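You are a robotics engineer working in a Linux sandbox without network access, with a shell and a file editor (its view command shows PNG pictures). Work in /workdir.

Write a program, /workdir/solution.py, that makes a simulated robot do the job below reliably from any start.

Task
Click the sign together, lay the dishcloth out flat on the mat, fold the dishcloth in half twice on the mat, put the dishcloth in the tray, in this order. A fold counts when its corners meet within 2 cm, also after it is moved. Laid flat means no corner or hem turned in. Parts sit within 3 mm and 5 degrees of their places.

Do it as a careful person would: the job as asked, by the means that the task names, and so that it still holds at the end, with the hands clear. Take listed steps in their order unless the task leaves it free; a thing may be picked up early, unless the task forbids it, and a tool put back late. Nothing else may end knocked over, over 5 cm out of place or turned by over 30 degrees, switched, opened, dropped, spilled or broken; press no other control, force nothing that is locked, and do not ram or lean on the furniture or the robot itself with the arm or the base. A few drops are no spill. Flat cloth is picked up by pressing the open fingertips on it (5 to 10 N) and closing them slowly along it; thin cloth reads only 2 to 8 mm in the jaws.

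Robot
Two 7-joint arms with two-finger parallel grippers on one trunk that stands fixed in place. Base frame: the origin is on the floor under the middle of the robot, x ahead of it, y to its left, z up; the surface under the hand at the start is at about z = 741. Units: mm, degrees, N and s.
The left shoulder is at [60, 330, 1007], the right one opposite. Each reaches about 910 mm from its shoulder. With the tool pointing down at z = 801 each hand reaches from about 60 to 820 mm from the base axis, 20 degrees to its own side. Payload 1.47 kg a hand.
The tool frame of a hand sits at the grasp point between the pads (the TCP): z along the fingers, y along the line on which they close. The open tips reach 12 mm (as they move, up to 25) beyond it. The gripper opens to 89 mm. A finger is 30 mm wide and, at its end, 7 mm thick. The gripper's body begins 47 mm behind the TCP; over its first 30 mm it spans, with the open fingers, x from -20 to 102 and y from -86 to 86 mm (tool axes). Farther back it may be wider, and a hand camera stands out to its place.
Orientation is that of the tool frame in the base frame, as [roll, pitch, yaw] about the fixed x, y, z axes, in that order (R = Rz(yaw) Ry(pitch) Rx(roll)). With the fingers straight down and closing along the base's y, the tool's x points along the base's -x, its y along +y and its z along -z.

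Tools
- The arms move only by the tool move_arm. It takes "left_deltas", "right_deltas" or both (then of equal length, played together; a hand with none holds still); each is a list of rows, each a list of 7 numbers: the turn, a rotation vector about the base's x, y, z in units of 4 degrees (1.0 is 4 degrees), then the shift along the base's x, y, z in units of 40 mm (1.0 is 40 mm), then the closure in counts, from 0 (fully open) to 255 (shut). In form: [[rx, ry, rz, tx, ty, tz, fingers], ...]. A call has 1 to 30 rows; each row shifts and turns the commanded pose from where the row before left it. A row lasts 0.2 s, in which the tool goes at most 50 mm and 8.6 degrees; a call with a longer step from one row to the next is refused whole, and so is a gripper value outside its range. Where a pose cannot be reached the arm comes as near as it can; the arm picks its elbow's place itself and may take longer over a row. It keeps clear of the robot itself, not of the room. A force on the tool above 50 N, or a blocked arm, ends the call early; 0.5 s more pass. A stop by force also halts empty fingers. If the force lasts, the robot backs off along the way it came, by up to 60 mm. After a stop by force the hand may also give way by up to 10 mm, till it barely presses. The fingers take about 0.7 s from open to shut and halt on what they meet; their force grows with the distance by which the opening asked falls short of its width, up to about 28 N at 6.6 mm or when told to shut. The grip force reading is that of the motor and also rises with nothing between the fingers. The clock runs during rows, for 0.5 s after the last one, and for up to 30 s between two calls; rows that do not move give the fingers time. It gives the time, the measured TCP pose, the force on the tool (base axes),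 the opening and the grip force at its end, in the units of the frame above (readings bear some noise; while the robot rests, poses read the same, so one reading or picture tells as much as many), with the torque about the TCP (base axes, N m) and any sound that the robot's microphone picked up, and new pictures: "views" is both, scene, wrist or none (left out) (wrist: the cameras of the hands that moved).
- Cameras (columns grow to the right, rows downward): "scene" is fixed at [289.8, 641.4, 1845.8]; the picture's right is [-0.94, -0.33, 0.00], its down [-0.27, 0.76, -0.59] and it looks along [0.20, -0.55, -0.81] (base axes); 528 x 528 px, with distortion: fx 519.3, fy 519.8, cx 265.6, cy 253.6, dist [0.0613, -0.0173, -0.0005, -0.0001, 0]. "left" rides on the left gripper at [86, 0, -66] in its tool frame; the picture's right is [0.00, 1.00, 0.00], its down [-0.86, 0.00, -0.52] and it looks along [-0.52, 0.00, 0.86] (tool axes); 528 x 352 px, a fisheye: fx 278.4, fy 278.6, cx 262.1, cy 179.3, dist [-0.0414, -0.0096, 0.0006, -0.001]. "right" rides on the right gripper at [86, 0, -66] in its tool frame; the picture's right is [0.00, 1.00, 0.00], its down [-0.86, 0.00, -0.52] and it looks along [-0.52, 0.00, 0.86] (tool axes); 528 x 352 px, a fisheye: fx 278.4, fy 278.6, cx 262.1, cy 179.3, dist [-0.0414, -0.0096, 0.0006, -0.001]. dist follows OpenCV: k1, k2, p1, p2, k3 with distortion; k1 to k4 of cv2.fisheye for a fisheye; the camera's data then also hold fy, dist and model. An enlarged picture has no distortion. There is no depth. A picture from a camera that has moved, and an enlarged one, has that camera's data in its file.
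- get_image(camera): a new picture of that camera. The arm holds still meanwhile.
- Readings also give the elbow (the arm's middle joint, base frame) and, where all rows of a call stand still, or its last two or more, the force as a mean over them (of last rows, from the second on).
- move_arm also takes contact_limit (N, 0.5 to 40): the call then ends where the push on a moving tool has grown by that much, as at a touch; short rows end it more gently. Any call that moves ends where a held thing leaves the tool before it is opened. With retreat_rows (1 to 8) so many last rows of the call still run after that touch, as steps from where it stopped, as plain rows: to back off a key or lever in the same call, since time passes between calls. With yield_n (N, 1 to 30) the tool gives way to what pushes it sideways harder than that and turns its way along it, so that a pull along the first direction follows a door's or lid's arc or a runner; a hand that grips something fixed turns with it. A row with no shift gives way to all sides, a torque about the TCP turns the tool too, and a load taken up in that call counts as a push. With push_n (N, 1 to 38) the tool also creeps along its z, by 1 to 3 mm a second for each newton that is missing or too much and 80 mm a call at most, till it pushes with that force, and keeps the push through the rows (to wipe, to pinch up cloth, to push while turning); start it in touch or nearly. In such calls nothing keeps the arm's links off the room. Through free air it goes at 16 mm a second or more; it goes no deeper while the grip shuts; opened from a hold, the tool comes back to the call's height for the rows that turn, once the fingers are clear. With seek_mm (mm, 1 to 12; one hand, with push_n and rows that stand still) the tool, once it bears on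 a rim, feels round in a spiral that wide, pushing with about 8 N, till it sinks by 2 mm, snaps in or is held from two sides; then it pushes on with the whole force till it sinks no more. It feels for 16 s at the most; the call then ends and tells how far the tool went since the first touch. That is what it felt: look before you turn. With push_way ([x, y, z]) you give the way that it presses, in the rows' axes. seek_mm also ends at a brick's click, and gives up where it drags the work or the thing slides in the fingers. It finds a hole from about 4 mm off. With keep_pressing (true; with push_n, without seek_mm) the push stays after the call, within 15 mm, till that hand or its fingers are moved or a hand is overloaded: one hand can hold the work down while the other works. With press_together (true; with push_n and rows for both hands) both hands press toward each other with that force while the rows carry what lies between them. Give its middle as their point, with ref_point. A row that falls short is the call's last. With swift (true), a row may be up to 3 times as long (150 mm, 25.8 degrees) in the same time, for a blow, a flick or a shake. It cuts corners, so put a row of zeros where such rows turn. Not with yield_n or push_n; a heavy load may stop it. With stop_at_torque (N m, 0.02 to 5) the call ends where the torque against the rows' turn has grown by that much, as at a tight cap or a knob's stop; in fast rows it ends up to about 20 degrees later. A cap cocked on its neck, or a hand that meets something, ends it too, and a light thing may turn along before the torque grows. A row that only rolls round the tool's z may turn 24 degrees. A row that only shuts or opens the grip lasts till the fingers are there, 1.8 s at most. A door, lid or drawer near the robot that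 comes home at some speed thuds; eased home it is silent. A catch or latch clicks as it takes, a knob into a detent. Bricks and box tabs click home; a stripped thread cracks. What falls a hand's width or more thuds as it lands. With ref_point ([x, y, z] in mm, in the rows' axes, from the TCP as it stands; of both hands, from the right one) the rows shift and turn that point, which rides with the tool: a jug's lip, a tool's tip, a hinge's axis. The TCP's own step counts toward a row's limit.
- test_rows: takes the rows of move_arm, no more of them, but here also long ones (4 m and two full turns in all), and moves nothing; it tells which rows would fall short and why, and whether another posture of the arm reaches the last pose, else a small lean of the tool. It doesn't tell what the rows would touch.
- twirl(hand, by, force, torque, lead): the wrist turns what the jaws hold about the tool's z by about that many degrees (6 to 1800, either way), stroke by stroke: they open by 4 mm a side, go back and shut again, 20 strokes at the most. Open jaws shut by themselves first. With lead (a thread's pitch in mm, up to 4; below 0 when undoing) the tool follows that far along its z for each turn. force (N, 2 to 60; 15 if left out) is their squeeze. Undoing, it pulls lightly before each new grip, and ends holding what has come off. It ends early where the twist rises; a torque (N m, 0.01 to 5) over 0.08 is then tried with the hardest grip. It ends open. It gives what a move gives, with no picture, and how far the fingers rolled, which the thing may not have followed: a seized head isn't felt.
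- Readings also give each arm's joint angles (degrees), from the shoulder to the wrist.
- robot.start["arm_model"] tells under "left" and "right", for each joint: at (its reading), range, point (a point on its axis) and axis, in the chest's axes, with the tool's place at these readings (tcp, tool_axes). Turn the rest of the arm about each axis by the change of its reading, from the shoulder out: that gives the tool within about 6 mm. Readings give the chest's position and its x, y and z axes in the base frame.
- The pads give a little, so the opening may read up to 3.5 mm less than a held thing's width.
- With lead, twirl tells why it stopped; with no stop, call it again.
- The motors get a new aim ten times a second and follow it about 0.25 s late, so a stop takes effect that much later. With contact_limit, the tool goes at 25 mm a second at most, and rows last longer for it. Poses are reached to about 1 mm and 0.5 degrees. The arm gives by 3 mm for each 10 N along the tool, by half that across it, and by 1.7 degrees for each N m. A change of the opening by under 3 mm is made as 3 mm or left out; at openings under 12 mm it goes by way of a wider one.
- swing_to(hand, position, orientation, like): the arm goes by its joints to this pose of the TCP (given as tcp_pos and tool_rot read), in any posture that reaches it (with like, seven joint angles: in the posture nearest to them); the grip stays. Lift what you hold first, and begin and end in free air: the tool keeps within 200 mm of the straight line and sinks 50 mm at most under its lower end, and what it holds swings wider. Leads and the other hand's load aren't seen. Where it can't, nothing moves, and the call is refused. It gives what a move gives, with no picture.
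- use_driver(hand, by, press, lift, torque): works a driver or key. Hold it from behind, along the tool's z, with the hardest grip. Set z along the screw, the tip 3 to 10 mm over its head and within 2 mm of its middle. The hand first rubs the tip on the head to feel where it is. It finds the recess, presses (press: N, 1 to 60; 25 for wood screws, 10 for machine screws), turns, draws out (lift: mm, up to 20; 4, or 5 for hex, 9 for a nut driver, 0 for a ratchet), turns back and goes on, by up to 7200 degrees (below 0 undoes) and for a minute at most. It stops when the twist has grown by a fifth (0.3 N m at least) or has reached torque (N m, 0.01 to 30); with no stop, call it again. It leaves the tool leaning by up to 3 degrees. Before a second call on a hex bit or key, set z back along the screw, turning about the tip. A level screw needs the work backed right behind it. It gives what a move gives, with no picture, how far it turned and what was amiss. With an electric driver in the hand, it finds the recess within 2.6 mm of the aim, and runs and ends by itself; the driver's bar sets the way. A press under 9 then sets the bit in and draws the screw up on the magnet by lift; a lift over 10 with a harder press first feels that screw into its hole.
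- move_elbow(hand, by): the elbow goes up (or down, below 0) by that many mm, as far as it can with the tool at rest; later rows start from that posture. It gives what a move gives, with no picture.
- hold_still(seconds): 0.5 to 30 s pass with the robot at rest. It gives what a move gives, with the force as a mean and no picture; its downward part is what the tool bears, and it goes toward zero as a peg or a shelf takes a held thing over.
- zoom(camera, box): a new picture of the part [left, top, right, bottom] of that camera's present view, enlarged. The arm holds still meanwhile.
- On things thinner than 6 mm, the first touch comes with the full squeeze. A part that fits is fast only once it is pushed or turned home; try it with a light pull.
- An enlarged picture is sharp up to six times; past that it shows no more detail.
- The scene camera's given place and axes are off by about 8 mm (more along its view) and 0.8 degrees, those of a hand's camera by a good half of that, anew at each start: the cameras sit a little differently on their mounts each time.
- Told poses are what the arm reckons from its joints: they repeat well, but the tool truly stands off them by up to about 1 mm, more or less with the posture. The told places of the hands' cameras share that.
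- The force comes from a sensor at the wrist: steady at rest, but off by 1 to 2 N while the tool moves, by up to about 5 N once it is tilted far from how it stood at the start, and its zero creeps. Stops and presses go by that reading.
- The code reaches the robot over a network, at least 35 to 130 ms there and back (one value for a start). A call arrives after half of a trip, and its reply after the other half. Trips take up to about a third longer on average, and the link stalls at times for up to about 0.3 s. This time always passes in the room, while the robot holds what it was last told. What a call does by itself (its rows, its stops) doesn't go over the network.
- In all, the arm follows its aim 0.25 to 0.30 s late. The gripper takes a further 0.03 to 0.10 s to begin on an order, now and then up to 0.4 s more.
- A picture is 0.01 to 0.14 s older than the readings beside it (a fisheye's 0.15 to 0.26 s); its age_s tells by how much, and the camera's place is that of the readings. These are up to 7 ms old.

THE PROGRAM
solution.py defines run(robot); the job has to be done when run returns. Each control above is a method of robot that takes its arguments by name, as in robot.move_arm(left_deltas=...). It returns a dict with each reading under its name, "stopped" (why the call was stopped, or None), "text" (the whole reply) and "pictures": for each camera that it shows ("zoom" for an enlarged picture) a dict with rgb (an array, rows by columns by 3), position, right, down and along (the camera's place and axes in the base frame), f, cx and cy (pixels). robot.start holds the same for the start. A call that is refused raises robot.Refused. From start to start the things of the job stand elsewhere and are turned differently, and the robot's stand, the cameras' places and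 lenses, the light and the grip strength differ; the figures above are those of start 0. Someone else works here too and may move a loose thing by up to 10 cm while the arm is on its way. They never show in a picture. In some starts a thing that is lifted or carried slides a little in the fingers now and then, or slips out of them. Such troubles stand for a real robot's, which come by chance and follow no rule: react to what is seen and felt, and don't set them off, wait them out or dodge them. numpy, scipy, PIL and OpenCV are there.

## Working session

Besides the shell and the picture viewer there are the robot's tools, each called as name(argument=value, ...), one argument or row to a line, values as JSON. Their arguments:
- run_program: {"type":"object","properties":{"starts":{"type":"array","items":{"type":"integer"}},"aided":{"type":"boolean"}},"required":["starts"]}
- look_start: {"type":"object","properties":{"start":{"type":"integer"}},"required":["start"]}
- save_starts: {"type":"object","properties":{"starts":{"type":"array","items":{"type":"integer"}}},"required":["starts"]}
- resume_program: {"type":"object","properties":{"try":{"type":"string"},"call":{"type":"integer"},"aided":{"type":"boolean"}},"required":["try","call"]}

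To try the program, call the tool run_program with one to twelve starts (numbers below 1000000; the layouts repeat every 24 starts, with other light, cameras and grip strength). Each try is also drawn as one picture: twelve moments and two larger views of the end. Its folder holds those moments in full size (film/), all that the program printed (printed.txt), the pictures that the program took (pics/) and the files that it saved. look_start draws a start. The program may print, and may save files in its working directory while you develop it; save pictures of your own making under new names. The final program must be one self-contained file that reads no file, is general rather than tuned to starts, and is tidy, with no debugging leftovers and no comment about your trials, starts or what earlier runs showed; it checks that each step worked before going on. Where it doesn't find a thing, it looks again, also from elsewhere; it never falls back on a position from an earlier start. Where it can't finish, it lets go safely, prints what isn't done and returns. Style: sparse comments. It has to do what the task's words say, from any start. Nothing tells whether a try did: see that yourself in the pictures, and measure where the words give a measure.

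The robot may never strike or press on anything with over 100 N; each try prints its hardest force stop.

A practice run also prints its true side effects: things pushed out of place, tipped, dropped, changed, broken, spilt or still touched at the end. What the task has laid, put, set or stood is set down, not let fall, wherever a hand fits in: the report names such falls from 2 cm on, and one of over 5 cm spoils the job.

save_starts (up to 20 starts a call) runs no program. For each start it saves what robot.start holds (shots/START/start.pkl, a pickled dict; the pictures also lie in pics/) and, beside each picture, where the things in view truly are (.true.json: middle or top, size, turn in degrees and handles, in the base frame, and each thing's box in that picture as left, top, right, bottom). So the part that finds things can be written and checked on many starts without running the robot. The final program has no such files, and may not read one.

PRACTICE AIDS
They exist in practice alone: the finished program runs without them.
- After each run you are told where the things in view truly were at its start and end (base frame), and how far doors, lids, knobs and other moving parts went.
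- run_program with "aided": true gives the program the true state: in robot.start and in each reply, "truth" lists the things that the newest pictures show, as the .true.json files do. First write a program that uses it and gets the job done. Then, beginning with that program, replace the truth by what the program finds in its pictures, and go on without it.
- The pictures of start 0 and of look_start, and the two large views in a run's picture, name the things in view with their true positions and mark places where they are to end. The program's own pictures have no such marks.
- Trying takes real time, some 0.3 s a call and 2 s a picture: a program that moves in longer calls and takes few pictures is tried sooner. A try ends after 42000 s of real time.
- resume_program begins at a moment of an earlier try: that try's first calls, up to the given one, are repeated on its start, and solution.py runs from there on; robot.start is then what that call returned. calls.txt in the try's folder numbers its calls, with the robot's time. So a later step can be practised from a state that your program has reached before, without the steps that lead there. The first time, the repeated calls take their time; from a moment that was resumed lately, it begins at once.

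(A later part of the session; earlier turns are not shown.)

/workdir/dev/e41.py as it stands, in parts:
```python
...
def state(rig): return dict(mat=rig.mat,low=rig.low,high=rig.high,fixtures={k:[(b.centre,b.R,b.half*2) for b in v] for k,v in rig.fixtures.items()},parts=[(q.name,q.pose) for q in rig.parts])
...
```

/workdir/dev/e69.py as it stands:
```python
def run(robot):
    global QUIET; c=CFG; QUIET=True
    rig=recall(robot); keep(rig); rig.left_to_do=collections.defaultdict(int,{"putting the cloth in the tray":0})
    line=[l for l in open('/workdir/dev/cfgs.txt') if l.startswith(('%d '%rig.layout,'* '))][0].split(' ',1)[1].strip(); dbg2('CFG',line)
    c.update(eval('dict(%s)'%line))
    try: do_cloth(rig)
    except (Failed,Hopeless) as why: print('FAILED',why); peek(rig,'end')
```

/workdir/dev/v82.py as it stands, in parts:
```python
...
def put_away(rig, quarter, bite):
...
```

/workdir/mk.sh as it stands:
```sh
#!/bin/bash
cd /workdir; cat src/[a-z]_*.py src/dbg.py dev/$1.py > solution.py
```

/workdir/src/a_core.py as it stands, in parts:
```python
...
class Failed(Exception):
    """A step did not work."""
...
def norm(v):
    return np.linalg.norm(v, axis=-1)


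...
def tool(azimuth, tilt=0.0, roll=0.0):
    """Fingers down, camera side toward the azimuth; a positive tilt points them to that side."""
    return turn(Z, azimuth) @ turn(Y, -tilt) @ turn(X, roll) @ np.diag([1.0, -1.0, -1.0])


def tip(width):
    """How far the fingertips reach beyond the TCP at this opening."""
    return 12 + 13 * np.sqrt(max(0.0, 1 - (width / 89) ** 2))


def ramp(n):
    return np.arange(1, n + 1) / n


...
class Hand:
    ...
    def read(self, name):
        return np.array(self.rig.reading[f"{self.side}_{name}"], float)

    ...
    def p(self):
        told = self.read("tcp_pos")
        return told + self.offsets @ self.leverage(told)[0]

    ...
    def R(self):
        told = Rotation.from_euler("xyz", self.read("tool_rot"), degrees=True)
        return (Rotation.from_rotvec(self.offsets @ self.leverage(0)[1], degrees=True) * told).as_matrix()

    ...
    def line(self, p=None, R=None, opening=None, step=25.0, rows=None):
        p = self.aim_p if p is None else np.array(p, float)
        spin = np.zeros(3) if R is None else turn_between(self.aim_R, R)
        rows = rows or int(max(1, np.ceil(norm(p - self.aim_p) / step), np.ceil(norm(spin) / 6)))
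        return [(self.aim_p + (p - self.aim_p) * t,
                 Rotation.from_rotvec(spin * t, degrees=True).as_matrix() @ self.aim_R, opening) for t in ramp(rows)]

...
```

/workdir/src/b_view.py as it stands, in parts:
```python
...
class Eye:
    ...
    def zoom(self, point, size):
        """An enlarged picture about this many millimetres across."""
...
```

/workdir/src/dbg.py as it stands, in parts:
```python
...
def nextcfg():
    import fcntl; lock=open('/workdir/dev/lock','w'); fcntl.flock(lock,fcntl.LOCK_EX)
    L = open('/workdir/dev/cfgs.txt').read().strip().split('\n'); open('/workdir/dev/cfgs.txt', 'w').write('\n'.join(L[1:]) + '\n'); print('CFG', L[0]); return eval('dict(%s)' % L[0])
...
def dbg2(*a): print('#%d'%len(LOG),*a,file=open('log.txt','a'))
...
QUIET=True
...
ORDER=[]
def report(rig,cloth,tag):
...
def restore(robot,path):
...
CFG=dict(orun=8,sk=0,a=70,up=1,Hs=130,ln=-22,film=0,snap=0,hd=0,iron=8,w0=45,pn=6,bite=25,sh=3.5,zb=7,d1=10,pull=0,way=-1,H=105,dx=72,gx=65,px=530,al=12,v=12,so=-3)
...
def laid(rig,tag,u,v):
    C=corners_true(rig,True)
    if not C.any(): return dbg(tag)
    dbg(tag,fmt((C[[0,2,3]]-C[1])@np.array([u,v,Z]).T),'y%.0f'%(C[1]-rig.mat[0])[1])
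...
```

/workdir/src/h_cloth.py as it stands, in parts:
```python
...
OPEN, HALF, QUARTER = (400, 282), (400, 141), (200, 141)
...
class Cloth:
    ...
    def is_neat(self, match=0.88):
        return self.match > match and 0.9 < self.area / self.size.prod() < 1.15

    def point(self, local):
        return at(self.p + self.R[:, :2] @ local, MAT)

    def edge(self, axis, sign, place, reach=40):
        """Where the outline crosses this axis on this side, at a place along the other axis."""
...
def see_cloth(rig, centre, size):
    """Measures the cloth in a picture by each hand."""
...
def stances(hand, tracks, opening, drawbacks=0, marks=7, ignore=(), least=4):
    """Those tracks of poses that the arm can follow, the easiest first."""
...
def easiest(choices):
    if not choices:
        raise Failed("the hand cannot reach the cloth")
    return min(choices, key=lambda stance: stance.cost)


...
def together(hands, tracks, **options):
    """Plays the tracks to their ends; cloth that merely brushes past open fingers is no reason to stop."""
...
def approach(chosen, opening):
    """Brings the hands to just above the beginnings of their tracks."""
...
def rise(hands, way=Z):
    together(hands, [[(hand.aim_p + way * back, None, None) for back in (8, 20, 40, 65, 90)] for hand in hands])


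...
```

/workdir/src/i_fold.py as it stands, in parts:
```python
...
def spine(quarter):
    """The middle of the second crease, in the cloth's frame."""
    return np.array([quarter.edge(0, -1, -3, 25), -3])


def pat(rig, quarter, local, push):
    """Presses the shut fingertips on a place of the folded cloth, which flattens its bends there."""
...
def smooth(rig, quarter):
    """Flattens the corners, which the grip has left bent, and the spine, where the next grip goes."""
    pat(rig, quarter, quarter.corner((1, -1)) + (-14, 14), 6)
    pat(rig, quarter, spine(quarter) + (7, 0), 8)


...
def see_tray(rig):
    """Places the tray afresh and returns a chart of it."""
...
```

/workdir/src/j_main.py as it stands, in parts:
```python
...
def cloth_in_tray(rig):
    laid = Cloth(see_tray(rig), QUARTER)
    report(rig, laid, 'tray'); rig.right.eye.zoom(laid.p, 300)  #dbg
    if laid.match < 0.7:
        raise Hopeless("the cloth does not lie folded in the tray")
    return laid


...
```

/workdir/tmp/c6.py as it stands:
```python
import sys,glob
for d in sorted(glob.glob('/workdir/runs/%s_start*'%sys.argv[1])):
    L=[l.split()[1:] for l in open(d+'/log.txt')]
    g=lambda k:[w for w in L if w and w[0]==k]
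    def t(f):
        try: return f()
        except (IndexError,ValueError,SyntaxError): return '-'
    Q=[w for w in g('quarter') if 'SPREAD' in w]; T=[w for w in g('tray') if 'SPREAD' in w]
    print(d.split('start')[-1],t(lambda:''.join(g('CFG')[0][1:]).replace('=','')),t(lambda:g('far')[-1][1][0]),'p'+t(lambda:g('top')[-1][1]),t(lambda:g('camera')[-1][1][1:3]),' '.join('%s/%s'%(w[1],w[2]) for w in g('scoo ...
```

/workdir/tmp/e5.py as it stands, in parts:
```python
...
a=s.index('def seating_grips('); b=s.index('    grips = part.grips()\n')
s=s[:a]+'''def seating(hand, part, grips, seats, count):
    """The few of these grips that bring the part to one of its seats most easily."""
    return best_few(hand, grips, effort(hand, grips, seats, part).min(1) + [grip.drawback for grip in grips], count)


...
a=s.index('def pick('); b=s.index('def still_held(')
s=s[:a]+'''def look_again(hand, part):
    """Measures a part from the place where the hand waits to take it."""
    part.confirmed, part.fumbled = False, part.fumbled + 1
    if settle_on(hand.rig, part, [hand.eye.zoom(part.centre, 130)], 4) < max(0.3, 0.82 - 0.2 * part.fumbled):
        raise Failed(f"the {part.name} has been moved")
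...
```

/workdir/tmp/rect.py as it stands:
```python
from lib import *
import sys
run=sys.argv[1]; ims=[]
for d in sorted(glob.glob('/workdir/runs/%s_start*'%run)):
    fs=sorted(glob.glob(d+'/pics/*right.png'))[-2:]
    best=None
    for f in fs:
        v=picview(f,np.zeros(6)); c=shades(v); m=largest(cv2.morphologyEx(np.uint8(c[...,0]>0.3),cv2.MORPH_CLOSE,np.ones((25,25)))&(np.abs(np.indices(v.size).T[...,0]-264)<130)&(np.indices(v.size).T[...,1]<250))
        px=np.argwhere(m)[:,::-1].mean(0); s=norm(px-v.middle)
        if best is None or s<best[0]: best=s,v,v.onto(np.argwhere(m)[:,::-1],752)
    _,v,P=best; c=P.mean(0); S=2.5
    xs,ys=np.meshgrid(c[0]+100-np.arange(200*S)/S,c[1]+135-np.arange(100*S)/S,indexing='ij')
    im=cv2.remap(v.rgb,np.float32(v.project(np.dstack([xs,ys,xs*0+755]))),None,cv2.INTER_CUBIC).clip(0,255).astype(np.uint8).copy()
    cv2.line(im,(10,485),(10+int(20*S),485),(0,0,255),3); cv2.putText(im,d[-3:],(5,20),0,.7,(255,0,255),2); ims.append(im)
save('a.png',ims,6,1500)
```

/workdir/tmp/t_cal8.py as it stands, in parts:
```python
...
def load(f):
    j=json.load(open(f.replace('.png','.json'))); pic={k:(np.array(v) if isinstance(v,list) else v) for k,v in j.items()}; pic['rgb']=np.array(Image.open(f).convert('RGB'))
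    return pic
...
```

```bash
cd /workdir; grep -n "quarter m\|scoop\|FAILED" runs/209_start72/log.txt runs/209_start82/log.txt runs/209_start76/log.txt| cut -c1-140
cat >> dev/v82.py <<'E'
def snug(rig,quarter,a,b,h0,h1,opening,spin=0):
    n=int(norm(np.subtract(b,a))/3)
    way=[quarter.point(np.add(a,np.subtract(b,a)*t))+Z*(h0+(h1-h0)*t+tip(opening)) for t in (0,*ramp(n))]
    stance=easiest([s for hand in rig.hands for s in stances(hand,[[(p+Z*4,tool(quarter.yaw+spin+s)) for p in way] for s in (0,180)],opening,marks=2)])
    hand=stance.hand; T=lambda tag: laid(rig,tag,-quarter.R[:,1],quarter.R[:,0])
    approach([stance],opening)
    together([hand],[hand.line(way[0],step=3)+[(None,None,None)]*2])
    k=CFG.get('tk',99)
    for i in range(1,len(way),k):
        together([hand],[[(p,None,None) for p in way[i:i+k]]]); T('snug%.1f'%(hand.p[2]-tip(opening)-741))
    rise([hand]); T('snug')
E
cat dev/v82.py > dev/e82.py; cat >> dev/e82.py <<'E'
def run(robot):
    global QUIET
    CFG.update(nextcfg()); name=CFG['t']; n=int(name.split('start')[1])
    if 'arm_model' not in robot.start:
        robot.start['arm_model']=pickle.load(open('/workdir/shots/%d/start.pkl'%(n%24),'rb'))['arm_model']
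    for s in ('left','right'): robot.start.setdefault('pictures',{}).update(robot.get_image(camera=s)['pictures'])
    robot.start.update({k:v for k,v in robot.hold_still(seconds=.5).items() if k!='pictures'})
    rig=restore(robot,'/workdir/runs/%s/state.pkl'%name); ORDER[:]=[3,2,1,0]
    quarter=see_cloth(rig,rig.mat[0]+Y*90,QUARTER); QUIET=False; report(rig,quarter,'quarter'); rig.right.eye.zoom(quarter.p,260)
    if CFG.get('sn'):
        for args in CFG['sn']: snug(rig,quarter,*args)
        if CFG.get('stop'): return
        if CFG.get('pat',1):
            quarter=see_cloth(rig,rig.mat[0]+Y*90,QUARTER); pat(rig, quarter, spine(quarter) + (7, 0), 8)
        quarter=see_cloth(rig,rig.mat[0]+Y*90,QUARTER); report(rig,quarter,'quarter'); rig.right.eye.zoom(quarter.p,260)
    try: put_away(rig,quarter,CFG['bite'])
    except Failed as why: return print(why)
    report(rig,quarter,'tray')
E
echo "t='209_start72',ct=10,tk=2,sn=[((20,-12),(50,-12),5,12,70)]" > dev/cfgs.txt; ./mk.sh e82; grep -n "def point" -A3 src/h_cloth.py; grep -n "^MAT\|^TABLE" src/*.py
```

```text
runs/209_start72/log.txt:22:#95 scoop 7.1 3.7
runs/209_start72/log.txt:30:#125 quarter m0.96 a1.02 yaw 107 [[0,-2,-2],[2,7,0],[13,0,12]] SPREAD 19
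runs/209_start72/log.txt:32:#149 quarter m0.95 a1.02 yaw 106 [[0,-3,-2],[2,7,0],[9,0,9]] SPREAD 15
runs/209_start72/log.txt:37:#157 scoop 4.4 2.4 finger -1.9 F 2.8
runs/209_start72/log.txt:38:#159 FAILED not all layers of the cloth were taken < scoop2 put_away into_tray persist do_cloth
runs/209_start72/log.txt:41:#177 quarter m0.95 a1.01 yaw 108 [[0,-3,-2],[2,6,0],[2,-13,9]] SPREAD 21
runs/209_start72/log.txt:43:#201 quarter m0.95 a1.01 yaw 106 [[0,-2,-2],[2,6,1],[1,-10,7]] SPREAD 17
runs/209_start72/log.txt:47:#208 scoop 6.5 3.1 finger -1.5 F 3.3
runs/209_start82/log.txt:19:#72 scoop 8.7 6.0
runs/209_start82/log.txt:27:#101 quarter m0.94 a0.98 yaw 94 [[0,-4,-2],[0,9,1],[11,9,15]] SPREAD 24
runs/209_start82/log.txt:29:#131 quarter m0.94 a0.98 yaw 94 [[0,-4,-2],[0,9,1],[1,5,9]] SPREAD 14
runs/209_start82/log.txt:33:#138 scoop 6.3 3.3 finger -2.9 F 2.8
runs/209_start76/log.txt:22:#95 scoop 7.3 6.3
runs/209_start76/log.txt:30:#122 quarter m0.96 a1.01 yaw 90 [[-1,-3,-2],[-3,2,1],[6,12,3]] SPREAD 17
runs/209_start76/log.txt:32:#152 quarter m0.95 a1.00 yaw 90 [[0,-3,-2],[-2,2,1],[-3,6,3]] SPREAD 11
runs/209_start76/log.txt:38:#161 scoop 6.3 2.6 finger -4.4 F 2.9
runs/209_start76/log.txt:39:#163 FAILED not all layers of the cloth were taken < scoop2 put_away into_tray persist do_cloth
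runs/209_start76/log.txt:42:#178 quarter m0.94 a1.01 yaw 90 [[-1,-3,-2],[-3,2,1],[-9,-3,3]] SPREAD 10
runs/209_start76/log.txt:44:#208 quarter m0.95 a1.01 yaw 90 [[0,-3,-2],[-2,2,1],[-8,-3,3]] SPREAD 9
runs/209_start76/log.txt:49:#216 scoop 3.3 3.3 finger -2.2 F 2.4
36:    def point(self, local):
37-        return at(self.p + self.R[:, :2] @ local, MAT)
38-
39-    def edge(self, axis, sign, place, reach=40):
src/a_core.py:15:TABLE = 740.0
src/a_core.py:16:MAT = 741.0
```

resume_program(
  try="209_start72",
  call=177,
  aided=true,
)

```text
start 72: the program ran to its end; ended at 438 s after 75 calls; force stops 0; side effects: none; picture: runs/210_start72/film.png
truly, at the start (base frame, mm): card frame middle [678.0, -317.0, 769.0], turned -164.0 degrees; offer card middle [693.0, 149.0, 778.0], turned -87.0 degrees; header clip middle [689.0, 272.0, 755.0], turned 82.0 degrees; sign post middle [685.0, -209.0, 749.0], turned 176.0 degrees; sign post middle [670.0, -111.0, 749.0], turned 98.0 degrees; dishcloth middle [458.0, 253.0, 739.0], its own corners [[316.0, 462.0, 741.0], [273.0, 199.0, 674.0], [592.0, 52.0, 742.0], [691.0, 315.0, 741.0]], 100% lying open; mat top [490.0, -100.0, 741.0], turned -90.0 degrees; show tray top [545.0, -543.0, 744.0], turned -80.0 degrees
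truly, at the end (base frame, mm): card frame middle [678.0, -317.0, 769.0], turned -164.0 degrees; offer card middle [693.0, 149.0, 778.0], turned -87.0 degrees; header clip middle [689.0, 272.0, 755.0], turned 82.0 degrees; sign post middle [685.0, -211.0, 749.0], turned -94.0 degrees; sign post middle [670.0, -111.0, 749.0], turned 98.0 degrees; dishcloth middle [580.0, -535.0, 750.0], its own corners [[638.0, -436.0, 756.0], [622.0, -423.0, 756.0], [614.0, -428.0, 748.0], [617.0, -434.0, 745.0]], 27% lying open; mat top [490.0, -100.0, 741.0], turned -90.0 degrees; show tray top [545.0, -543.0, 744.0], turned -80.0 degrees; tray middle [545.0, -543.0, 772.0], turned -80.0 degrees; stock carton middle [920.0, -620.0, 795.0], turned -90.0 degrees
CFG t='209_start72',ct=10,tk=2,sn=[((20,-12),(50,-12),5,12,70)]
#11 quarter m0.95 a1.01 yaw 108 [[0,-3,-2],[2,6,0],[2,-13,9]] SPREAD 21
#20 snug6.8 [[-1,-3,-2],[-2,6,0],[-1,-11,9]] y217
#22 snug7.5 [[-1,-3,-2],[-2,6,0],[0,-10,7]] y217
#24 snug8.9 [[-1,-2,-2],[-2,6,0],[2,-7,7]] y217
#26 snug10.8 [[-1,-3,-2],[-2,6,0],[3,-3,6]] y218
#28 snug11.8 [[0,-2,-2],[0,7,1],[4,3,6]] y218
#30 snug [[0,-3,-2],[0,7,1],[1,3,6]] y218
#54 quarter m0.95 a1.01 yaw 108 [[0,-2,-2],[0,9,1],[-4,0,7]] SPREAD 12
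#62 scoop 4.1 3.7 finger -2.5 F 2.8
#63 s [[0,-3,-2],[0,7,1],[-9,-6,7]] y222
#67 c [[-1,-7,-2],[-9,3,8],[-20,-15,10]] y-331
#72 tray m0.95 a1.01 yaw 108 [[-1,-7,-3],[-9,2,8],[-20,-15,8]] SPREAD 27
```

```bash
cd /workdir; cat > tmp/zs.py <<'E'
import glob,cv2,numpy as np,sys
I=[]
for d in sys.argv[1:]:
    F=sorted(glob.glob('/workdir/runs/%s/pics/*zoom*.png'%d.split(':')[0])); n=[int(k) for k in d.split(':')[1].split(',')]
    I+=[cv2.resize(cv2.imread(F[k]),(450,450)) for k in n]
while len(I)%3: I.append(I[0]*0)
cv2.imwrite('/workdir/tmp/a.png',np.vstack([np.hstack(I[i:i+3]) for i in range(0,len(I),3)]))
E
python3 tmp/zs.py 209_start72:-3 210_start72:-2,-1 209_start82:-2 209_start86:-2 209_start85:-2
```

```text
(no output)
```

View /workdir/tmp/a.png

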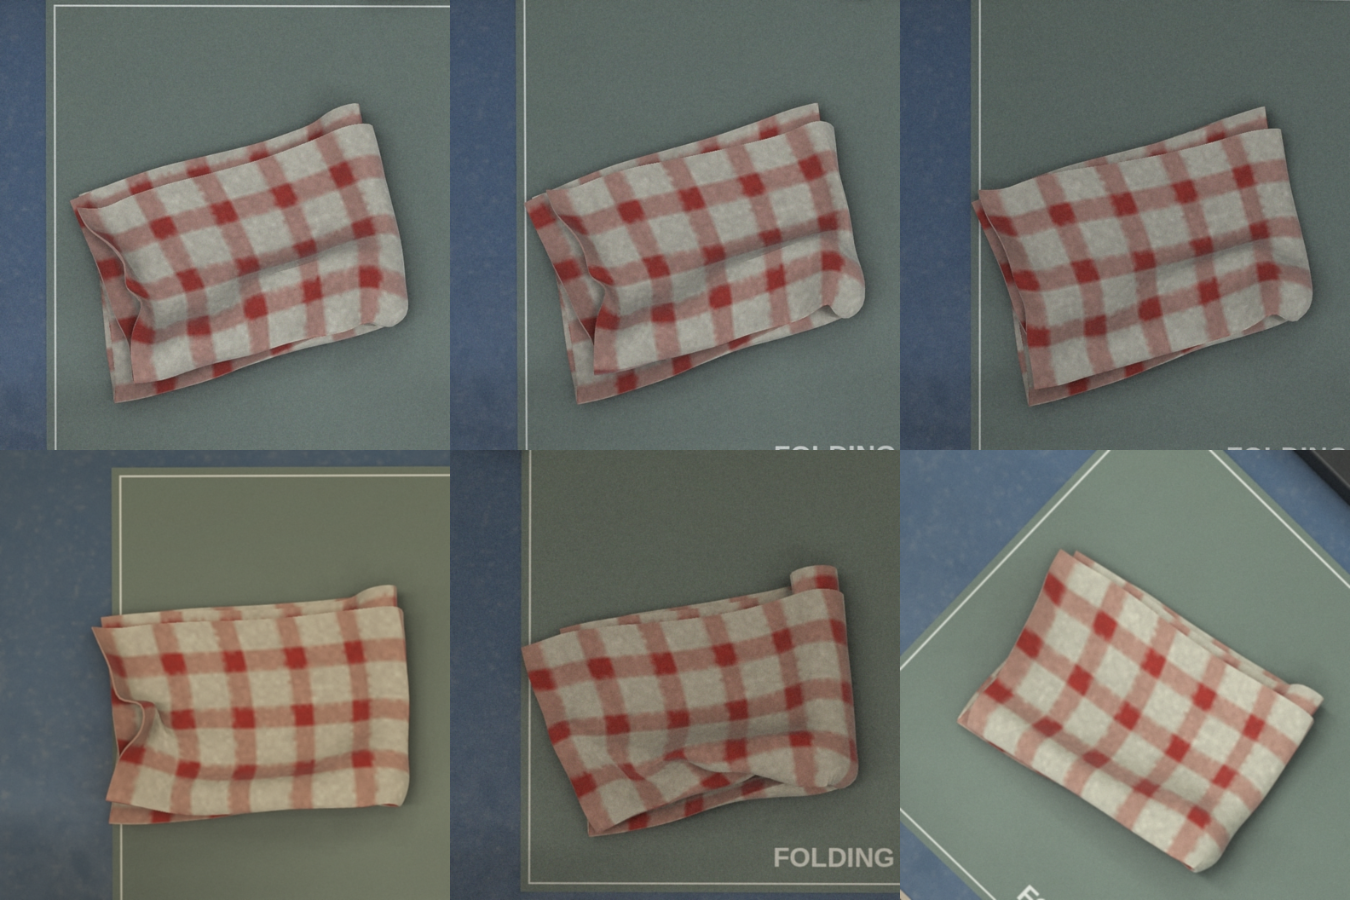

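```bash
cd /workdir
cat dev/v82.py dev/e69.py > dev/e83.py; cat > dev/t83.py <<'E'
def check_tray(rig, attempt):
    c=cloth_in_tray(rig); dbg2('width %.1f'%(c.edge(1,1,75,30)-c.edge(1,-1,75,30)))
def into_tray(rig, attempt, place):
    see_tray(rig)
    quarter = see_cloth(rig, place, QUARTER)
    report(rig, quarter, 'quarter'); rig.right.eye.zoom(quarter.p, 260)
    if not quarter.is_neat(0.88 - 0.03 * attempt):
        raise Failed("the second fold is not neat")
    snug(rig,quarter,*CFG['sn'])
    quarter = see_cloth(rig, place, QUARTER)
    smooth(rig, quarter)
    quarter = see_cloth(rig, place, QUARTER)
    report(rig, quarter, 'quarter'); rig.right.eye.zoom(quarter.p, 260)
    put_away(rig, quarter, 25 + 3 * attempt)
E
cat dev/t83.py >> dev/e83.py
echo "* ct=10,d1=11,sn=((20,-12),(41,-12),7,11,70)" > dev/cfgs.txt; ./mk.sh e83
python3 - <<'E'
s=open('/workdir/tmp/c6.py').read()
s=s.replace("t(lambda:g('camera')[-1][1][1:3]),","").replace("'Q',t(lambda:Q[0][-1]),","'Q',t(lambda:str(eval(Q[0][-3])[1:]).replace(' ','')),t(lambda:g('brushed')[0][2]),'N',t(lambda:str(eval(g('snug')[0][1])[1:]).replace(' ','')),t(lambda:g('snug')[0][2]),")
open('/workdir/tmp/c6.py','w').write(s)
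E
```

```text
(no output)
```

run_program(
  starts=[72,76,77,79,80,82,85,86,94,95,78,89],
  aided=true,
)

```text
start 72: the program ran to its end; ended at 312 s after 174 calls; force stops 0; side effects: none; picture: runs/211_start72/film.png
truly, at the start (base frame, mm): card frame middle [678.0, -317.0, 769.0], turned -164.0 degrees; offer card middle [693.0, 149.0, 778.0], turned -87.0 degrees; header clip middle [689.0, 272.0, 755.0], turned 82.0 degrees; sign post middle [685.0, -209.0, 749.0], turned 176.0 degrees; sign post middle [670.0, -111.0, 749.0], turned 98.0 degrees; dishcloth middle [458.0, 253.0, 739.0], its own corners [[316.0, 462.0, 741.0], [273.0, 199.0, 674.0], [592.0, 52.0, 742.0], [691.0, 315.0, 741.0]], 100% lying open; mat top [490.0, -100.0, 741.0], turned -90.0 degrees; show tray top [545.0, -543.0, 744.0], turned -80.0 degrees
truly, at the end (base frame, mm): card frame middle [678.0, -317.0, 769.0], turned -164.0 degrees; offer card middle [693.0, 149.0, 778.0], turned -87.0 degrees; header clip middle [689.0, 272.0, 755.0], turned 82.0 degrees; sign post middle [685.0, -211.0, 749.0], turned -94.0 degrees; sign post middle [670.0, -111.0, 749.0], turned 98.0 degrees; dishcloth middle [559.0, -544.0, 751.0], its own corners [[597.0, -437.0, 762.0], [594.0, -438.0, 750.0], [591.0, -429.0, 751.0], [584.0, -434.0, 745.0]], 26% lying open; mat top [490.0, -100.0, 741.0], turned -90.0 degrees; show tray top [545.0, -543.0, 744.0], turned -80.0 degrees; tray middle [545.0, -543.0, 771.0], turned -80.0 degrees

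start 76: the program ran to its end; ended at 348 s after 195 calls; force stops 0; side effects: none; picture: runs/211_start76/film.png
truly, at the start (base frame, mm): card frame middle [619.0, -209.0, 769.0], turned 18.0 degrees; offer card middle [644.0, 78.0, 778.0], turned -92.0 degrees; header clip middle [706.0, 148.0, 755.0], turned 96.0 degrees; sign post middle [659.0, -328.0, 749.0], turned 115.0 degrees; sign post middle [742.0, -320.0, 749.0], turned -153.0 degrees; dishcloth middle [402.0, 270.0, 739.0], its own corners [[249.0, 472.0, 741.0], [223.0, 204.0, 671.0], [547.0, 77.0, 742.0], [631.0, 345.0, 741.0]], 100% lying open; mat top [440.0, -150.0, 741.0], turned -90.0 degrees; show tray top [490.0, -585.0, 744.0], turned -92.0 degrees
truly, at the end (base frame, mm): card frame middle [619.0, -209.0, 769.0], turned 18.0 degrees; offer card middle [644.0, 78.0, 778.0], turned -92.0 degrees; header clip middle [706.0, 148.0, 755.0], turned 96.0 degrees; sign post middle [659.0, -328.0, 749.0], turned 115.0 degrees; sign post middle [742.0, -320.0, 749.0], turned -153.0 degrees; dishcloth middle [418.0, -582.0, 750.0], its own corners [[480.0, -485.0, 756.0], [475.0, -484.0, 748.0], [477.0, -481.0, 746.0], [479.0, -485.0, 745.0]], 26% lying open; mat top [440.0, -150.0, 741.0], turned -90.0 degrees; show tray top [490.0, -585.0, 744.0], turned -92.0 degrees; tray middle [490.0, -585.0, 771.0], turned -92.0 degrees

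start 77: the program ran to its end; ended at 302 s after 172 calls; force stops 0; side effects: none; picture: runs/211_start77/film.png
truly, at the start (base frame, mm): card frame middle [683.0, -55.0, 768.0], turned -178.0 degrees; offer card middle [697.0, 162.0, 778.0], turned -103.0 degrees; header clip middle [634.0, 251.0, 755.0], turned 95.0 degrees; sign post middle [738.0, -223.0, 749.0], turned 125.0 degrees; sign post middle [677.0, -166.0, 749.0], turned -86.0 degrees; dishcloth middle [400.0, 307.0, 739.0], its own corners [[221.0, 406.0, 675.0], [227.0, 132.0, 738.0], [622.0, 213.0, 741.0], [561.0, 488.0, 741.0]], 100% lying open; mat top [440.0, -50.0, 741.0], turned -90.0 degrees; show tray top [524.0, -487.0, 744.0], turned -81.0 degrees; sign foot middle [665.0, 50.0, 752.0], turned -90.0 degrees; card block middle [696.0, 162.0, 750.0], turned -103.0 degrees; tray middle [524.0, -487.0, 771.0], turned -81.0 degrees
truly, at the end (base frame, mm): card frame middle [683.0, -55.0, 768.0], turned -178.0 degrees; offer card middle [697.0, 162.0, 778.0], turned -103.0 degrees; header clip middle [634.0, 251.0, 755.0], turned 95.0 degrees; sign post middle [738.0, -223.0, 749.0], turned 125.0 degrees; sign post middle [677.0, -166.0, 749.0], turned -86.0 degrees; dishcloth middle [508.0, -495.0, 750.0], its own corners [[544.0, -388.0, 756.0], [541.0, -389.0, 749.0], [538.0, -379.0, 747.0], [542.0, -384.0, 745.0]], 27% lying open; mat top [440.0, -50.0, 741.0], turned -90.0 degrees; show tray top [524.0, -487.0, 744.0], turned -81.0 degrees; tray middle [524.0, -487.0, 771.0], turned -81.0 degrees

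start 79: the program ran to its end; ended at 372 s after 202 calls; force stops 0; side effects: none; picture: runs/211_start79/film.png
truly, at the start (base frame, mm): card frame middle [712.0, -244.0, 768.0], turned 175.0 degrees; offer card middle [581.0, 219.0, 778.0], turned -60.0 degrees; header clip middle [592.0, 334.0, 755.0], turned -137.0 degrees; sign post middle [651.0, -147.0, 749.0], turned -98.0 degrees; sign post middle [597.0, -94.0, 749.0], turned 95.0 degrees; dishcloth middle [361.0, 337.0, 739.0], its own corners [[212.0, 542.0, 741.0], [173.0, 276.0, 679.0], [502.0, 141.0, 742.0], [592.0, 407.0, 741.0]], 100% lying open; mat top [390.0, -50.0, 741.0], turned -90.0 degrees; show tray top [499.0, -434.0, 744.0], turned -95.0 degrees; card block middle [579.0, 218.0, 750.0], turned -60.0 degrees; sign foot middle [615.0, 50.0, 752.0], turned -90.0 degrees; leaflet middle [812.0, 90.0, 873.0], turned -90.0 degrees
truly, at the end (base frame, mm): card frame middle [712.0, -244.0, 768.0], turned 175.0 degrees; offer card middle [581.0, 219.0, 778.0], turned -60.0 degrees; header clip middle [585.0, 335.0, 755.0], turned -144.0 degrees; sign post middle [651.0, -147.0, 749.0], turned -98.0 degrees; sign post middle [597.0, -94.0, 749.0], turned 95.0 degrees; dishcloth middle [427.0, -428.0, 750.0], its own corners [[486.0, -332.0, 761.0], [485.0, -334.0, 749.0], [484.0, -328.0, 748.0], [487.0, -329.0, 745.0]], 26% lying open; mat top [390.0, -50.0, 741.0], turned -90.0 degrees; show tray top [499.0, -434.0, 744.0], turned -95.0 degrees; tray middle [499.0, -434.0, 771.0], turned -95.0 degrees

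start 80: the program ran to its end; ended at 401 s after 217 calls; force stops 0; side effects: none; picture: runs/211_start80/film.png
truly, at the start (base frame, mm): card frame middle [684.0, -127.0, 768.0], turned -114.0 degrees; offer card middle [679.0, 257.0, 778.0], turned -88.0 degrees; header clip middle [702.0, 403.0, 755.0], turned 6.0 degrees; sign post middle [610.0, 261.0, 749.0], turned -27.0 degrees; sign post middle [803.0, -183.0, 749.0], turned 130.0 degrees; dishcloth middle [409.0, 314.0, 740.0], its own corners [[273.0, 526.0, 741.0], [222.0, 265.0, 677.0], [545.0, 121.0, 742.0], [633.0, 347.0, 741.0]], 97% lying open; mat top [440.0, 0.0, 741.0], turned -90.0 degrees; show tray top [522.0, -421.0, 744.0], turned -87.0 degrees; card block middle [677.0, 256.0, 750.0], turned -88.0 degrees; sign foot middle [665.0, 100.0, 752.0], turned -90.0 degrees; tray middle [522.0, -421.0, 771.0], turned -87.0 degrees
truly, at the end (base frame, mm): card frame middle [684.0, -127.0, 768.0], turned -114.0 degrees; offer card middle [679.0, 257.0, 778.0], turned -88.0 degrees; header clip middle [702.0, 403.0, 755.0], turned 6.0 degrees; sign post middle [610.0, 261.0, 749.0], turned -27.0 degrees; sign post middle [803.0, -183.0, 749.0], turned 130.0 degrees; dishcloth middle [461.0, -422.0, 749.0], its own corners [[513.0, -319.0, 756.0], [509.0, -317.0, 748.0], [512.0, -317.0, 746.0], [514.0, -321.0, 745.0]], 27% lying open; mat top [440.0, 0.0, 741.0], turned -90.0 degrees; show tray top [522.0, -421.0, 744.0], turned -87.0 degrees; tray middle [522.0, -421.0, 771.0], turned -87.0 degrees

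start 82: the program ran to its end; ended at 319 s after 174 calls; force stops 0; side effects: none; picture: runs/211_start82/film.png
truly, at the start (base frame, mm): card frame middle [700.0, -240.0, 768.0], turned -79.0 degrees; offer card middle [743.0, 162.0, 778.0], turned -100.0 degrees; header clip middle [721.0, 269.0, 755.0], turned -3.0 degrees; sign post middle [676.0, -98.0, 750.0], turned -20.0 degrees; sign post middle [767.0, -70.0, 749.0], turned 109.0 degrees; dishcloth middle [461.0, 312.0, 740.0], its own corners [[267.0, 431.0, 698.0], [274.0, 153.0, 736.0], [673.0, 198.0, 741.0], [637.0, 477.0, 741.0]], 100% lying open; mat top [490.0, -50.0, 741.0], turned -90.0 degrees; show tray top [592.0, -472.0, 744.0], turned -91.0 degrees; sign foot middle [715.0, 50.0, 752.0], turned -90.0 degrees
truly, at the end (base frame, mm): card frame middle [700.0, -240.0, 768.0], turned -79.0 degrees; offer card middle [743.0, 162.0, 778.0], turned -100.0 degrees; header clip middle [721.0, 269.0, 755.0], turned -3.0 degrees; sign post middle [676.0, -98.0, 750.0], turned -20.0 degrees; sign post middle [767.0, -70.0, 749.0], turned 109.0 degrees; dishcloth middle [514.0, -467.0, 750.0], its own corners [[569.0, -367.0, 759.0], [565.0, -366.0, 753.0], [570.0, -365.0, 751.0], [571.0, -368.0, 746.0]], 26% lying open; mat top [490.0, -50.0, 741.0], turned -90.0 degrees; show tray top [592.0, -472.0, 744.0], turned -91.0 degrees; tray middle [592.0, -472.0, 771.0], turned -91.0 degrees

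start 85: the program ran to its end; ended at 350 s after 188 calls; force stops 0; side effects: none; picture: runs/211_start85/film.png
truly, at the start (base frame, mm): card frame middle [709.0, -202.0, 768.0], turned -128.0 degrees; offer card middle [615.0, 223.0, 778.0], turned -64.0 degrees; header clip middle [547.0, 405.0, 755.0], turned 57.0 degrees; sign post middle [599.0, -66.0, 775.0], turned -109.0 degrees; sign post middle [591.0, -142.0, 749.0], turned -141.0 degrees; dishcloth middle [373.0, 349.0, 742.0], its own corners [[222.0, 549.0, 741.0], [165.0, 282.0, 697.0], [521.0, 160.0, 742.0], [585.0, 426.0, 751.0]], 100% lying open; mat top [390.0, -50.0, 741.0], turned -90.0 degrees; show tray top [501.0, -437.0, 744.0], turned -84.0 degrees; card block middle [613.0, 223.0, 750.0], turned -64.0 degrees; sign foot middle [615.0, 50.0, 752.0], turned -90.0 degrees; tray middle [501.0, -437.0, 771.0], turned -84.0 degrees; leaflet middle [774.0, 87.0, 873.0], turned -91.0 degrees
truly, at the end (base frame, mm): card frame middle [709.0, -202.0, 768.0], turned -128.0 degrees; offer card middle [615.0, 223.0, 778.0], turned -64.0 degrees; header clip middle [547.0, 405.0, 755.0], turned 57.0 degrees; sign post middle [599.0, -66.0, 775.0], turned -109.0 degrees; sign post middle [591.0, -142.0, 749.0], turned -141.0 degrees; dishcloth middle [437.0, -452.0, 751.0], its own corners [[481.0, -342.0, 758.0], [480.0, -344.0, 748.0], [478.0, -347.0, 747.0], [485.0, -354.0, 745.0]], 26% lying open; mat top [390.0, -50.0, 741.0], turned -90.0 degrees; show tray top [501.0, -437.0, 744.0], turned -84.0 degrees; tray middle [501.0, -437.0, 771.0], turned -84.0 degrees

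start 86: the program ran to its end; ended at 341 s after 192 calls; force stops 0; side effects: none; picture: runs/211_start86/film.png
truly, at the start (base frame, mm): card frame middle [751.0, -263.0, 768.0], turned -141.0 degrees; offer card middle [763.0, 161.0, 778.0], turned -71.0 degrees; header clip middle [779.0, 326.0, 755.0], turned -79.0 degrees; sign post middle [690.0, 205.0, 749.0], turned -34.0 degrees; sign post middle [721.0, -60.0, 749.0], turned 54.0 degrees; dishcloth middle [510.0, 308.0, 739.0], its own corners [[378.0, 523.0, 741.0], [322.0, 264.0, 675.0], [637.0, 106.0, 742.0], [741.0, 358.0, 741.0]], 100% lying open; mat top [540.0, -50.0, 741.0], turned -90.0 degrees; show tray top [629.0, -493.0, 744.0], turned -84.0 degrees
truly, at the end (base frame, mm): card frame middle [751.0, -263.0, 768.0], turned -141.0 degrees; offer card middle [763.0, 161.0, 778.0], turned -71.0 degrees; header clip middle [782.0, 326.0, 755.0], turned -82.0 degrees; sign post middle [697.0, 202.0, 749.0], turned -37.0 degrees; sign post middle [721.0, -60.0, 749.0], turned 54.0 degrees; dishcloth middle [552.0, -498.0, 750.0], its own corners [[596.0, -391.0, 755.0], [591.0, -392.0, 748.0], [596.0, -392.0, 746.0], [600.0, -396.0, 745.0]], 27% lying open; mat top [540.0, -50.0, 741.0], turned -90.0 degrees; show tray top [629.0, -493.0, 744.0], turned -84.0 degrees; tray middle [629.0, -493.0, 771.0], turned -84.0 degrees

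start 94: the program ran to its end; ended at 374 s after 198 calls; force stops 0; side effects: none; picture: runs/211_start94/film.png
truly, at the start (base frame, mm): card frame middle [702.0, -204.0, 768.0], turned -170.0 degrees; offer card middle [639.0, 302.0, 778.0], turned -62.0 degrees; header clip middle [679.0, 409.0, 755.0], turned 107.0 degrees; sign post middle [761.0, -99.0, 749.0], turned -139.0 degrees; sign post middle [645.0, -81.0, 749.0], turned -127.0 degrees; dishcloth middle [405.0, 338.0, 739.0], its own corners [[227.0, 515.0, 731.0], [223.0, 237.0, 686.0], [576.0, 168.0, 742.0], [620.0, 446.0, 741.0]], 100% lying open; mat top [440.0, 0.0, 741.0], turned -90.0 degrees; show tray top [540.0, -423.0, 744.0], turned -98.0 degrees; card block middle [637.0, 301.0, 750.0], turned -62.0 degrees; tray middle [540.0, -423.0, 771.0], turned -98.0 degrees; sign foot middle [665.0, 100.0, 752.0], turned -90.0 degrees
truly, at the end (base frame, mm): card frame middle [702.0, -204.0, 768.0], turned -170.0 degrees; offer card middle [639.0, 302.0, 778.0], turned -62.0 degrees; header clip middle [679.0, 409.0, 755.0], turned 107.0 degrees; sign post middle [761.0, -99.0, 749.0], turned -139.0 degrees; sign post middle [645.0, -81.0, 749.0], turned -127.0 degrees; dishcloth middle [462.0, -419.0, 751.0], its own corners [[521.0, -321.0, 756.0], [514.0, -318.0, 748.0], [520.0, -316.0, 746.0], [522.0, -323.0, 745.0]], 26% lying open; mat top [440.0, 0.0, 741.0], turned -90.0 degrees; show tray top [540.0, -423.0, 744.0], turned -98.0 degrees; tray middle [540.0, -423.0, 771.0], turned -98.0 degrees

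start 95: the program ran to its end; ended at 322 s after 178 calls; force stops 0; side effects: none; picture: runs/211_start95/film.png
truly, at the start (base frame, mm): card frame middle [769.0, -265.0, 768.0], turned -172.0 degrees; offer card middle [757.0, 193.0, 778.0], turned -61.0 degrees; header clip middle [639.0, 404.0, 755.0], turned -21.0 degrees; sign post middle [698.0, -104.0, 749.0], turned 169.0 degrees; sign post middle [768.0, 85.0, 749.0], turned 62.0 degrees; dishcloth middle [460.0, 263.0, 740.0], its own corners [[267.0, 393.0, 703.0], [269.0, 113.0, 731.0], [666.0, 141.0, 741.0], [633.0, 399.0, 772.0]], 100% lying open; mat top [490.0, -50.0, 741.0], turned -90.0 degrees; show tray top [537.0, -486.0, 744.0], turned -103.0 degrees; tray middle [537.0, -486.0, 771.0], turned -103.0 degrees; card block middle [756.0, 192.0, 750.0], turned -61.0 degrees; sign foot middle [715.0, 50.0, 752.0], turned -90.0 degrees
truly, at the end (base frame, mm): card frame middle [769.0, -265.0, 768.0], turned -172.0 degrees; offer card middle [757.0, 193.0, 778.0], turned -61.0 degrees; header clip middle [639.0, 404.0, 755.0], turned -21.0 degrees; sign post middle [698.0, -104.0, 749.0], turned 169.0 degrees; sign post middle [768.0, 85.0, 749.0], turned 62.0 degrees; dishcloth middle [463.0, -468.0, 750.0], its own corners [[533.0, -378.0, 759.0], [530.0, -376.0, 752.0], [535.0, -376.0, 751.0], [535.0, -380.0, 745.0]], 27% lying open; mat top [490.0, -50.0, 741.0], turned -90.0 degrees; show tray top [537.0, -486.0, 744.0], turned -103.0 degrees; tray middle [537.0, -486.0, 771.0], turned -103.0 degrees

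start 78: the program ran to its end; ended at 343 s after 183 calls; force stops 0; side effects: none; picture: runs/211_start78/film.png
truly, at the start (base frame, mm): card frame middle [730.0, -184.0, 768.0], turned 11.0 degrees; offer card middle [705.0, 273.0, 778.0], turned -88.0 degrees; header clip middle [632.0, 271.0, 755.0], turned 58.0 degrees; sign post middle [732.0, 163.0, 749.0], turned -108.0 degrees; sign post middle [698.0, 32.0, 749.0], turned -12.0 degrees; dishcloth middle [421.0, 375.0, 740.0], its own corners [[241.0, 553.0, 741.0], [213.0, 275.0, 709.0], [593.0, 205.0, 742.0], [638.0, 483.0, 741.0]], 100% lying open; mat top [440.0, 50.0, 741.0], turned -90.0 degrees; show tray top [475.0, -394.0, 744.0], turned -90.0 degrees; tray middle [475.0, -394.0, 771.0], turned -90.0 degrees; sign foot middle [665.0, 150.0, 752.0], turned -90.0 degrees; card block middle [703.0, 273.0, 750.0], turned -88.0 degrees
truly, at the end (base frame, mm): card frame middle [730.0, -184.0, 768.0], turned 11.0 degrees; offer card middle [705.0, 273.0, 778.0], turned -88.0 degrees; header clip middle [632.0, 271.0, 755.0], turned 58.0 degrees; sign post middle [732.0, 163.0, 749.0], turned -108.0 degrees; sign post middle [698.0, 32.0, 749.0], turned -12.0 degrees; dishcloth middle [440.0, -399.0, 751.0], its own corners [[492.0, -297.0, 756.0], [490.0, -297.0, 748.0], [491.0, -293.0, 747.0], [493.0, -298.0, 745.0]], 26% lying open; mat top [440.0, 50.0, 741.0], turned -90.0 degrees; show tray top [475.0, -394.0, 744.0], turned -90.0 degrees; tray middle [475.0, -394.0, 771.0], turned -90.0 degrees

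start 89: the program ran to its end; ended at 323 s after 175 calls; force stops 0; side effects: none; picture: runs/211_start89/film.png
truly, at the start (base frame, mm): card frame middle [640.0, -146.0, 769.0], turned -168.0 degrees; offer card middle [687.0, 216.0, 778.0], turned -70.0 degrees; header clip middle [716.0, 326.0, 755.0], turned -90.0 degrees; sign post middle [650.0, -49.0, 749.0], turned 162.0 degrees; sign post middle [723.0, -103.0, 749.0], turned -98.0 degrees; dishcloth middle [384.0, 328.0, 736.0], its own corners [[230.0, 485.0, 689.0], [228.0, 206.0, 674.0], [569.0, 178.0, 742.0], [584.0, 459.0, 741.0]], 92% lying open; mat top [440.0, 0.0, 741.0], turned -90.0 degrees; show tray top [495.0, -425.0, 744.0], turned -99.0 degrees; tray middle [495.0, -425.0, 771.0], turned -99.0 degrees; card block middle [686.0, 216.0, 750.0], turned -70.0 degrees; sign foot middle [665.0, 100.0, 752.0], turned -90.0 degrees; leaflet middle [860.0, 113.0, 873.0], turned -88.0 degrees; stock carton middle [870.0, -520.0, 795.0], turned -90.0 degrees
truly, at the end (base frame, mm): card frame middle [640.0, -146.0, 769.0], turned -168.0 degrees; offer card middle [687.0, 216.0, 778.0], turned -70.0 degrees; header clip middle [716.0, 326.0, 755.0], turned -90.0 degrees; sign post middle [650.0, -49.0, 749.0], turned 162.0 degrees; sign post middle [723.0, -103.0, 749.0], turned -98.0 degrees; dishcloth middle [418.0, -415.0, 750.0], its own corners [[488.0, -324.0, 756.0], [487.0, -325.0, 748.0], [488.0, -321.0, 746.0], [489.0, -325.0, 745.0]], 26% lying open; mat top [440.0, 0.0, 741.0], turned -90.0 degrees; show tray top [495.0, -425.0, 744.0], turned -99.0 degrees; tray middle [495.0, -425.0, 771.0], turned -99.0 degrees
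```

```bash
cd /workdir; python3 tmp/c6.py 211; cd tmp; python3 rect.py 211
```

```text
72 ct10,d111,sn((20,-12),(41,-12),7,11,70) r p0 8.5/7.1 8.2/2.7 Q [[3,-6,2],[4,-5,11]] y197 N [[-3,-6,2],[-4,-5,11]] y197 [[10,-7,-1],[3,-6,2],[3,-4,10]] 13 S [[8,-7,-1],[2,-6,2],[-1,-9,10]] T [[8,-3,-6],[0,-9,-1],[-3,-9,11]] 22 22 w 142.0
76 ct10,d111,sn((20,-12),(41,-12),7,11,70) r p5 7.3/6.3 3.3/3.3 Q [[-2,-1,0],[6,10,7]] y180 N [[2,-1,0],[-6,10,7]] y180 [[0,-4,-2],[-2,-2,0],[-2,4,5]] 11 S [[1,-4,-2],[-2,-2,0],[-7,-4,6]] T [[-2,-4,-1],[2,-3,2],[-3,-4,10]] 11 11 w 141.3
77 ct10,d111,sn((20,-12),(41,-12),7,11,70) r p0 6.5/4.8 3.7/3.1 Q [[-1,0,2],[4,0,9]] y197 N [[1,0,2],[-4,0,9]] y197 [[0,-5,-2],[0,0,1],[-1,-3,7]] 9 S [[-1,-5,-1],[0,-4,2],[-6,-11,8]] T [[-2,-6,-2],[0,-10,2],[-3,-10,9]] 14 14 w 144.8
78 ct10,d111,sn((20,-12),(41,-12),7,11,70) l p1 6.0/5.6 3.2/3.2 Q [[2,3,2],[6,4,12]] y209 N [[-1,3,2],[-6,4,12]] y209 [[0,-5,-1],[1,3,2],[1,0,11]] 13 S [[0,-5,-1],[1,1,2],[0,-3,11]] T [[-1,-5,-2],[2,-4,1],[0,-4,9]] 11 11 w 140.0
79 ct10,d111,sn((20,-12),(41,-12),7,11,70) r p38 8.1/6.3 3.9/3.9 Q [[-1,2,1],[6,10,12]] y184 N [[1,2,1],[-6,10,12]] y184 [[-2,-3,-1],[-1,2,1],[-3,4,11]] 14 S [[-2,-3,-1],[-2,0,1],[-3,1,11]] T [[-3,-1,-3],[-1,-6,1],[-2,-4,13]] 16 16 w 134.1
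80 ct10,d111,sn((20,-12),(41,-12),7,11,70) r p1 8.0/6.0 4.8/4.4 Q [[-1,1,2],[7,10,10]] y195 N [[1,1,2],[-7,10,10]] y195 [[0,-6,-1],[-3,0,2],[-4,3,7]] 12 S [[0,-6,-1],[-3,-1,2],[-5,-1,8]] T [[-1,-4,-1],[3,0,2],[-1,-2,10]] 11 11 w 138.3
82 ct10,d111,sn((20,-12),(41,-12),7,11,70) r p2 8.7/6.3 4.5/3.9 Q [[0,2,2],[7,11,9]] y195 N [[0,2,2],[-7,11,9]] y194 [[0,-6,-1],[-1,2,2],[-2,4,8]] 13 S [[0,-6,-1],[-1,0,2],[-4,-2,8]] T [[-1,-3,-5],[5,0,2],[1,-2,8]] 13 13 w 132.7
85 ct10,d111,sn((20,-12),(41,-12),7,11,70) r p28 7.5/6.4 3.6/3.6 Q [[0,5,1],[8,12,12]] y185 N [[0,5,1],[-8,12,12]] y185 [[-1,-4,-1],[0,5,1],[-3,4,12]] 15 S [[-1,-5,-1],[0,4,1],[-3,2,11]] T [[-5,-9,-2],[-3,2,1],[-4,4,11]] 18 18 w 137.5
86 ct10,d111,sn((20,-12),(41,-12),7,11,70) r p0 6.5/5.6 4.0/4.0 Q [[-1,5,1],[7,12,8]] y193 N [[1,5,1],[-7,12,8]] y192 [[-1,-5,-1],[0,4,1],[-1,5,8]] 14 S [[-2,-5,-1],[0,3,1],[-2,2,8]] T [[-3,-5,-1],[5,1,2],[0,1,9]] 12 12 w 134.8
89 ct10,d111,sn((20,-12),(41,-12),7,11,70) l p8 5.9/5.6 7.1/3.1 Q [[-1,5,2],[3,5,12]] y193 N [[1,5,2],[-3,5,12]] y193 [[-1,-3,-1],[-2,6,2],[-2,2,10]] 12 S [[-1,-3,-1],[-1,0,2],[-2,-5,11]] T [[-1,-4,-1],[1,-4,2],[0,-3,10]] 11 11 w 133.3
94 ct10,d111,sn((20,-12),(41,-12),7,11,70) r p5 8.2/6.2 6.2/2.7 Q [[4,0,2],[11,10,12]] y186 N [[-4,0,2],[-11,10,12]] y186 [[-1,-6,-1],[4,0,1],[3,3,9]] 14 S [[-2,-6,-1],[3,-2,2],[-2,-6,9]] T [[-1,-7,-1],[6,-1,2],[-1,-5,10]] 11 11 w 132.4
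95 ct10,d111,sn((20,-12),(41,-12),7,11,70) r p3 8.7/6.8 4.7/4.0 Q [[-1,1,2],[6,10,9]] y180 N [[1,1,2],[-6,10,9]] y180 [[-1,-7,-1],[-1,0,2],[-2,3,8]] 13 S [[-1,-7,-1],[-1,-1,2],[-5,-5,9]] T [[0,-4,-6],[5,0,1],[2,-2,8]] 14 14 w 131.7
```

```bash
cd /workdir
python3 - <<'E'
s=open('/workdir/tmp/c6.py').read()
s=s.replace("t(lambda:''.join(g('CFG')[0][1:]).replace('=','')),","")
open('/workdir/tmp/c6.py','w').write(s)
s=open('/workdir/dev/v82.py').read()
s=s.replace("laid(rig,tag,-quarter.R[:,1],quarter.R[:,0])","laid(rig,tag,quarter.R[:,1],quarter.R[:,0])")
open('/workdir/dev/v82.py','w').write(s)
E
cat dev/v82.py dev/e69.py dev/t83.py > dev/e83.py
echo "* ct=10,d1=10,sn=((10,-12),(34,-12),4.2,7.2,70)" > dev/cfgs.txt; ./mk.sh e83
```

```text
(no output)
```

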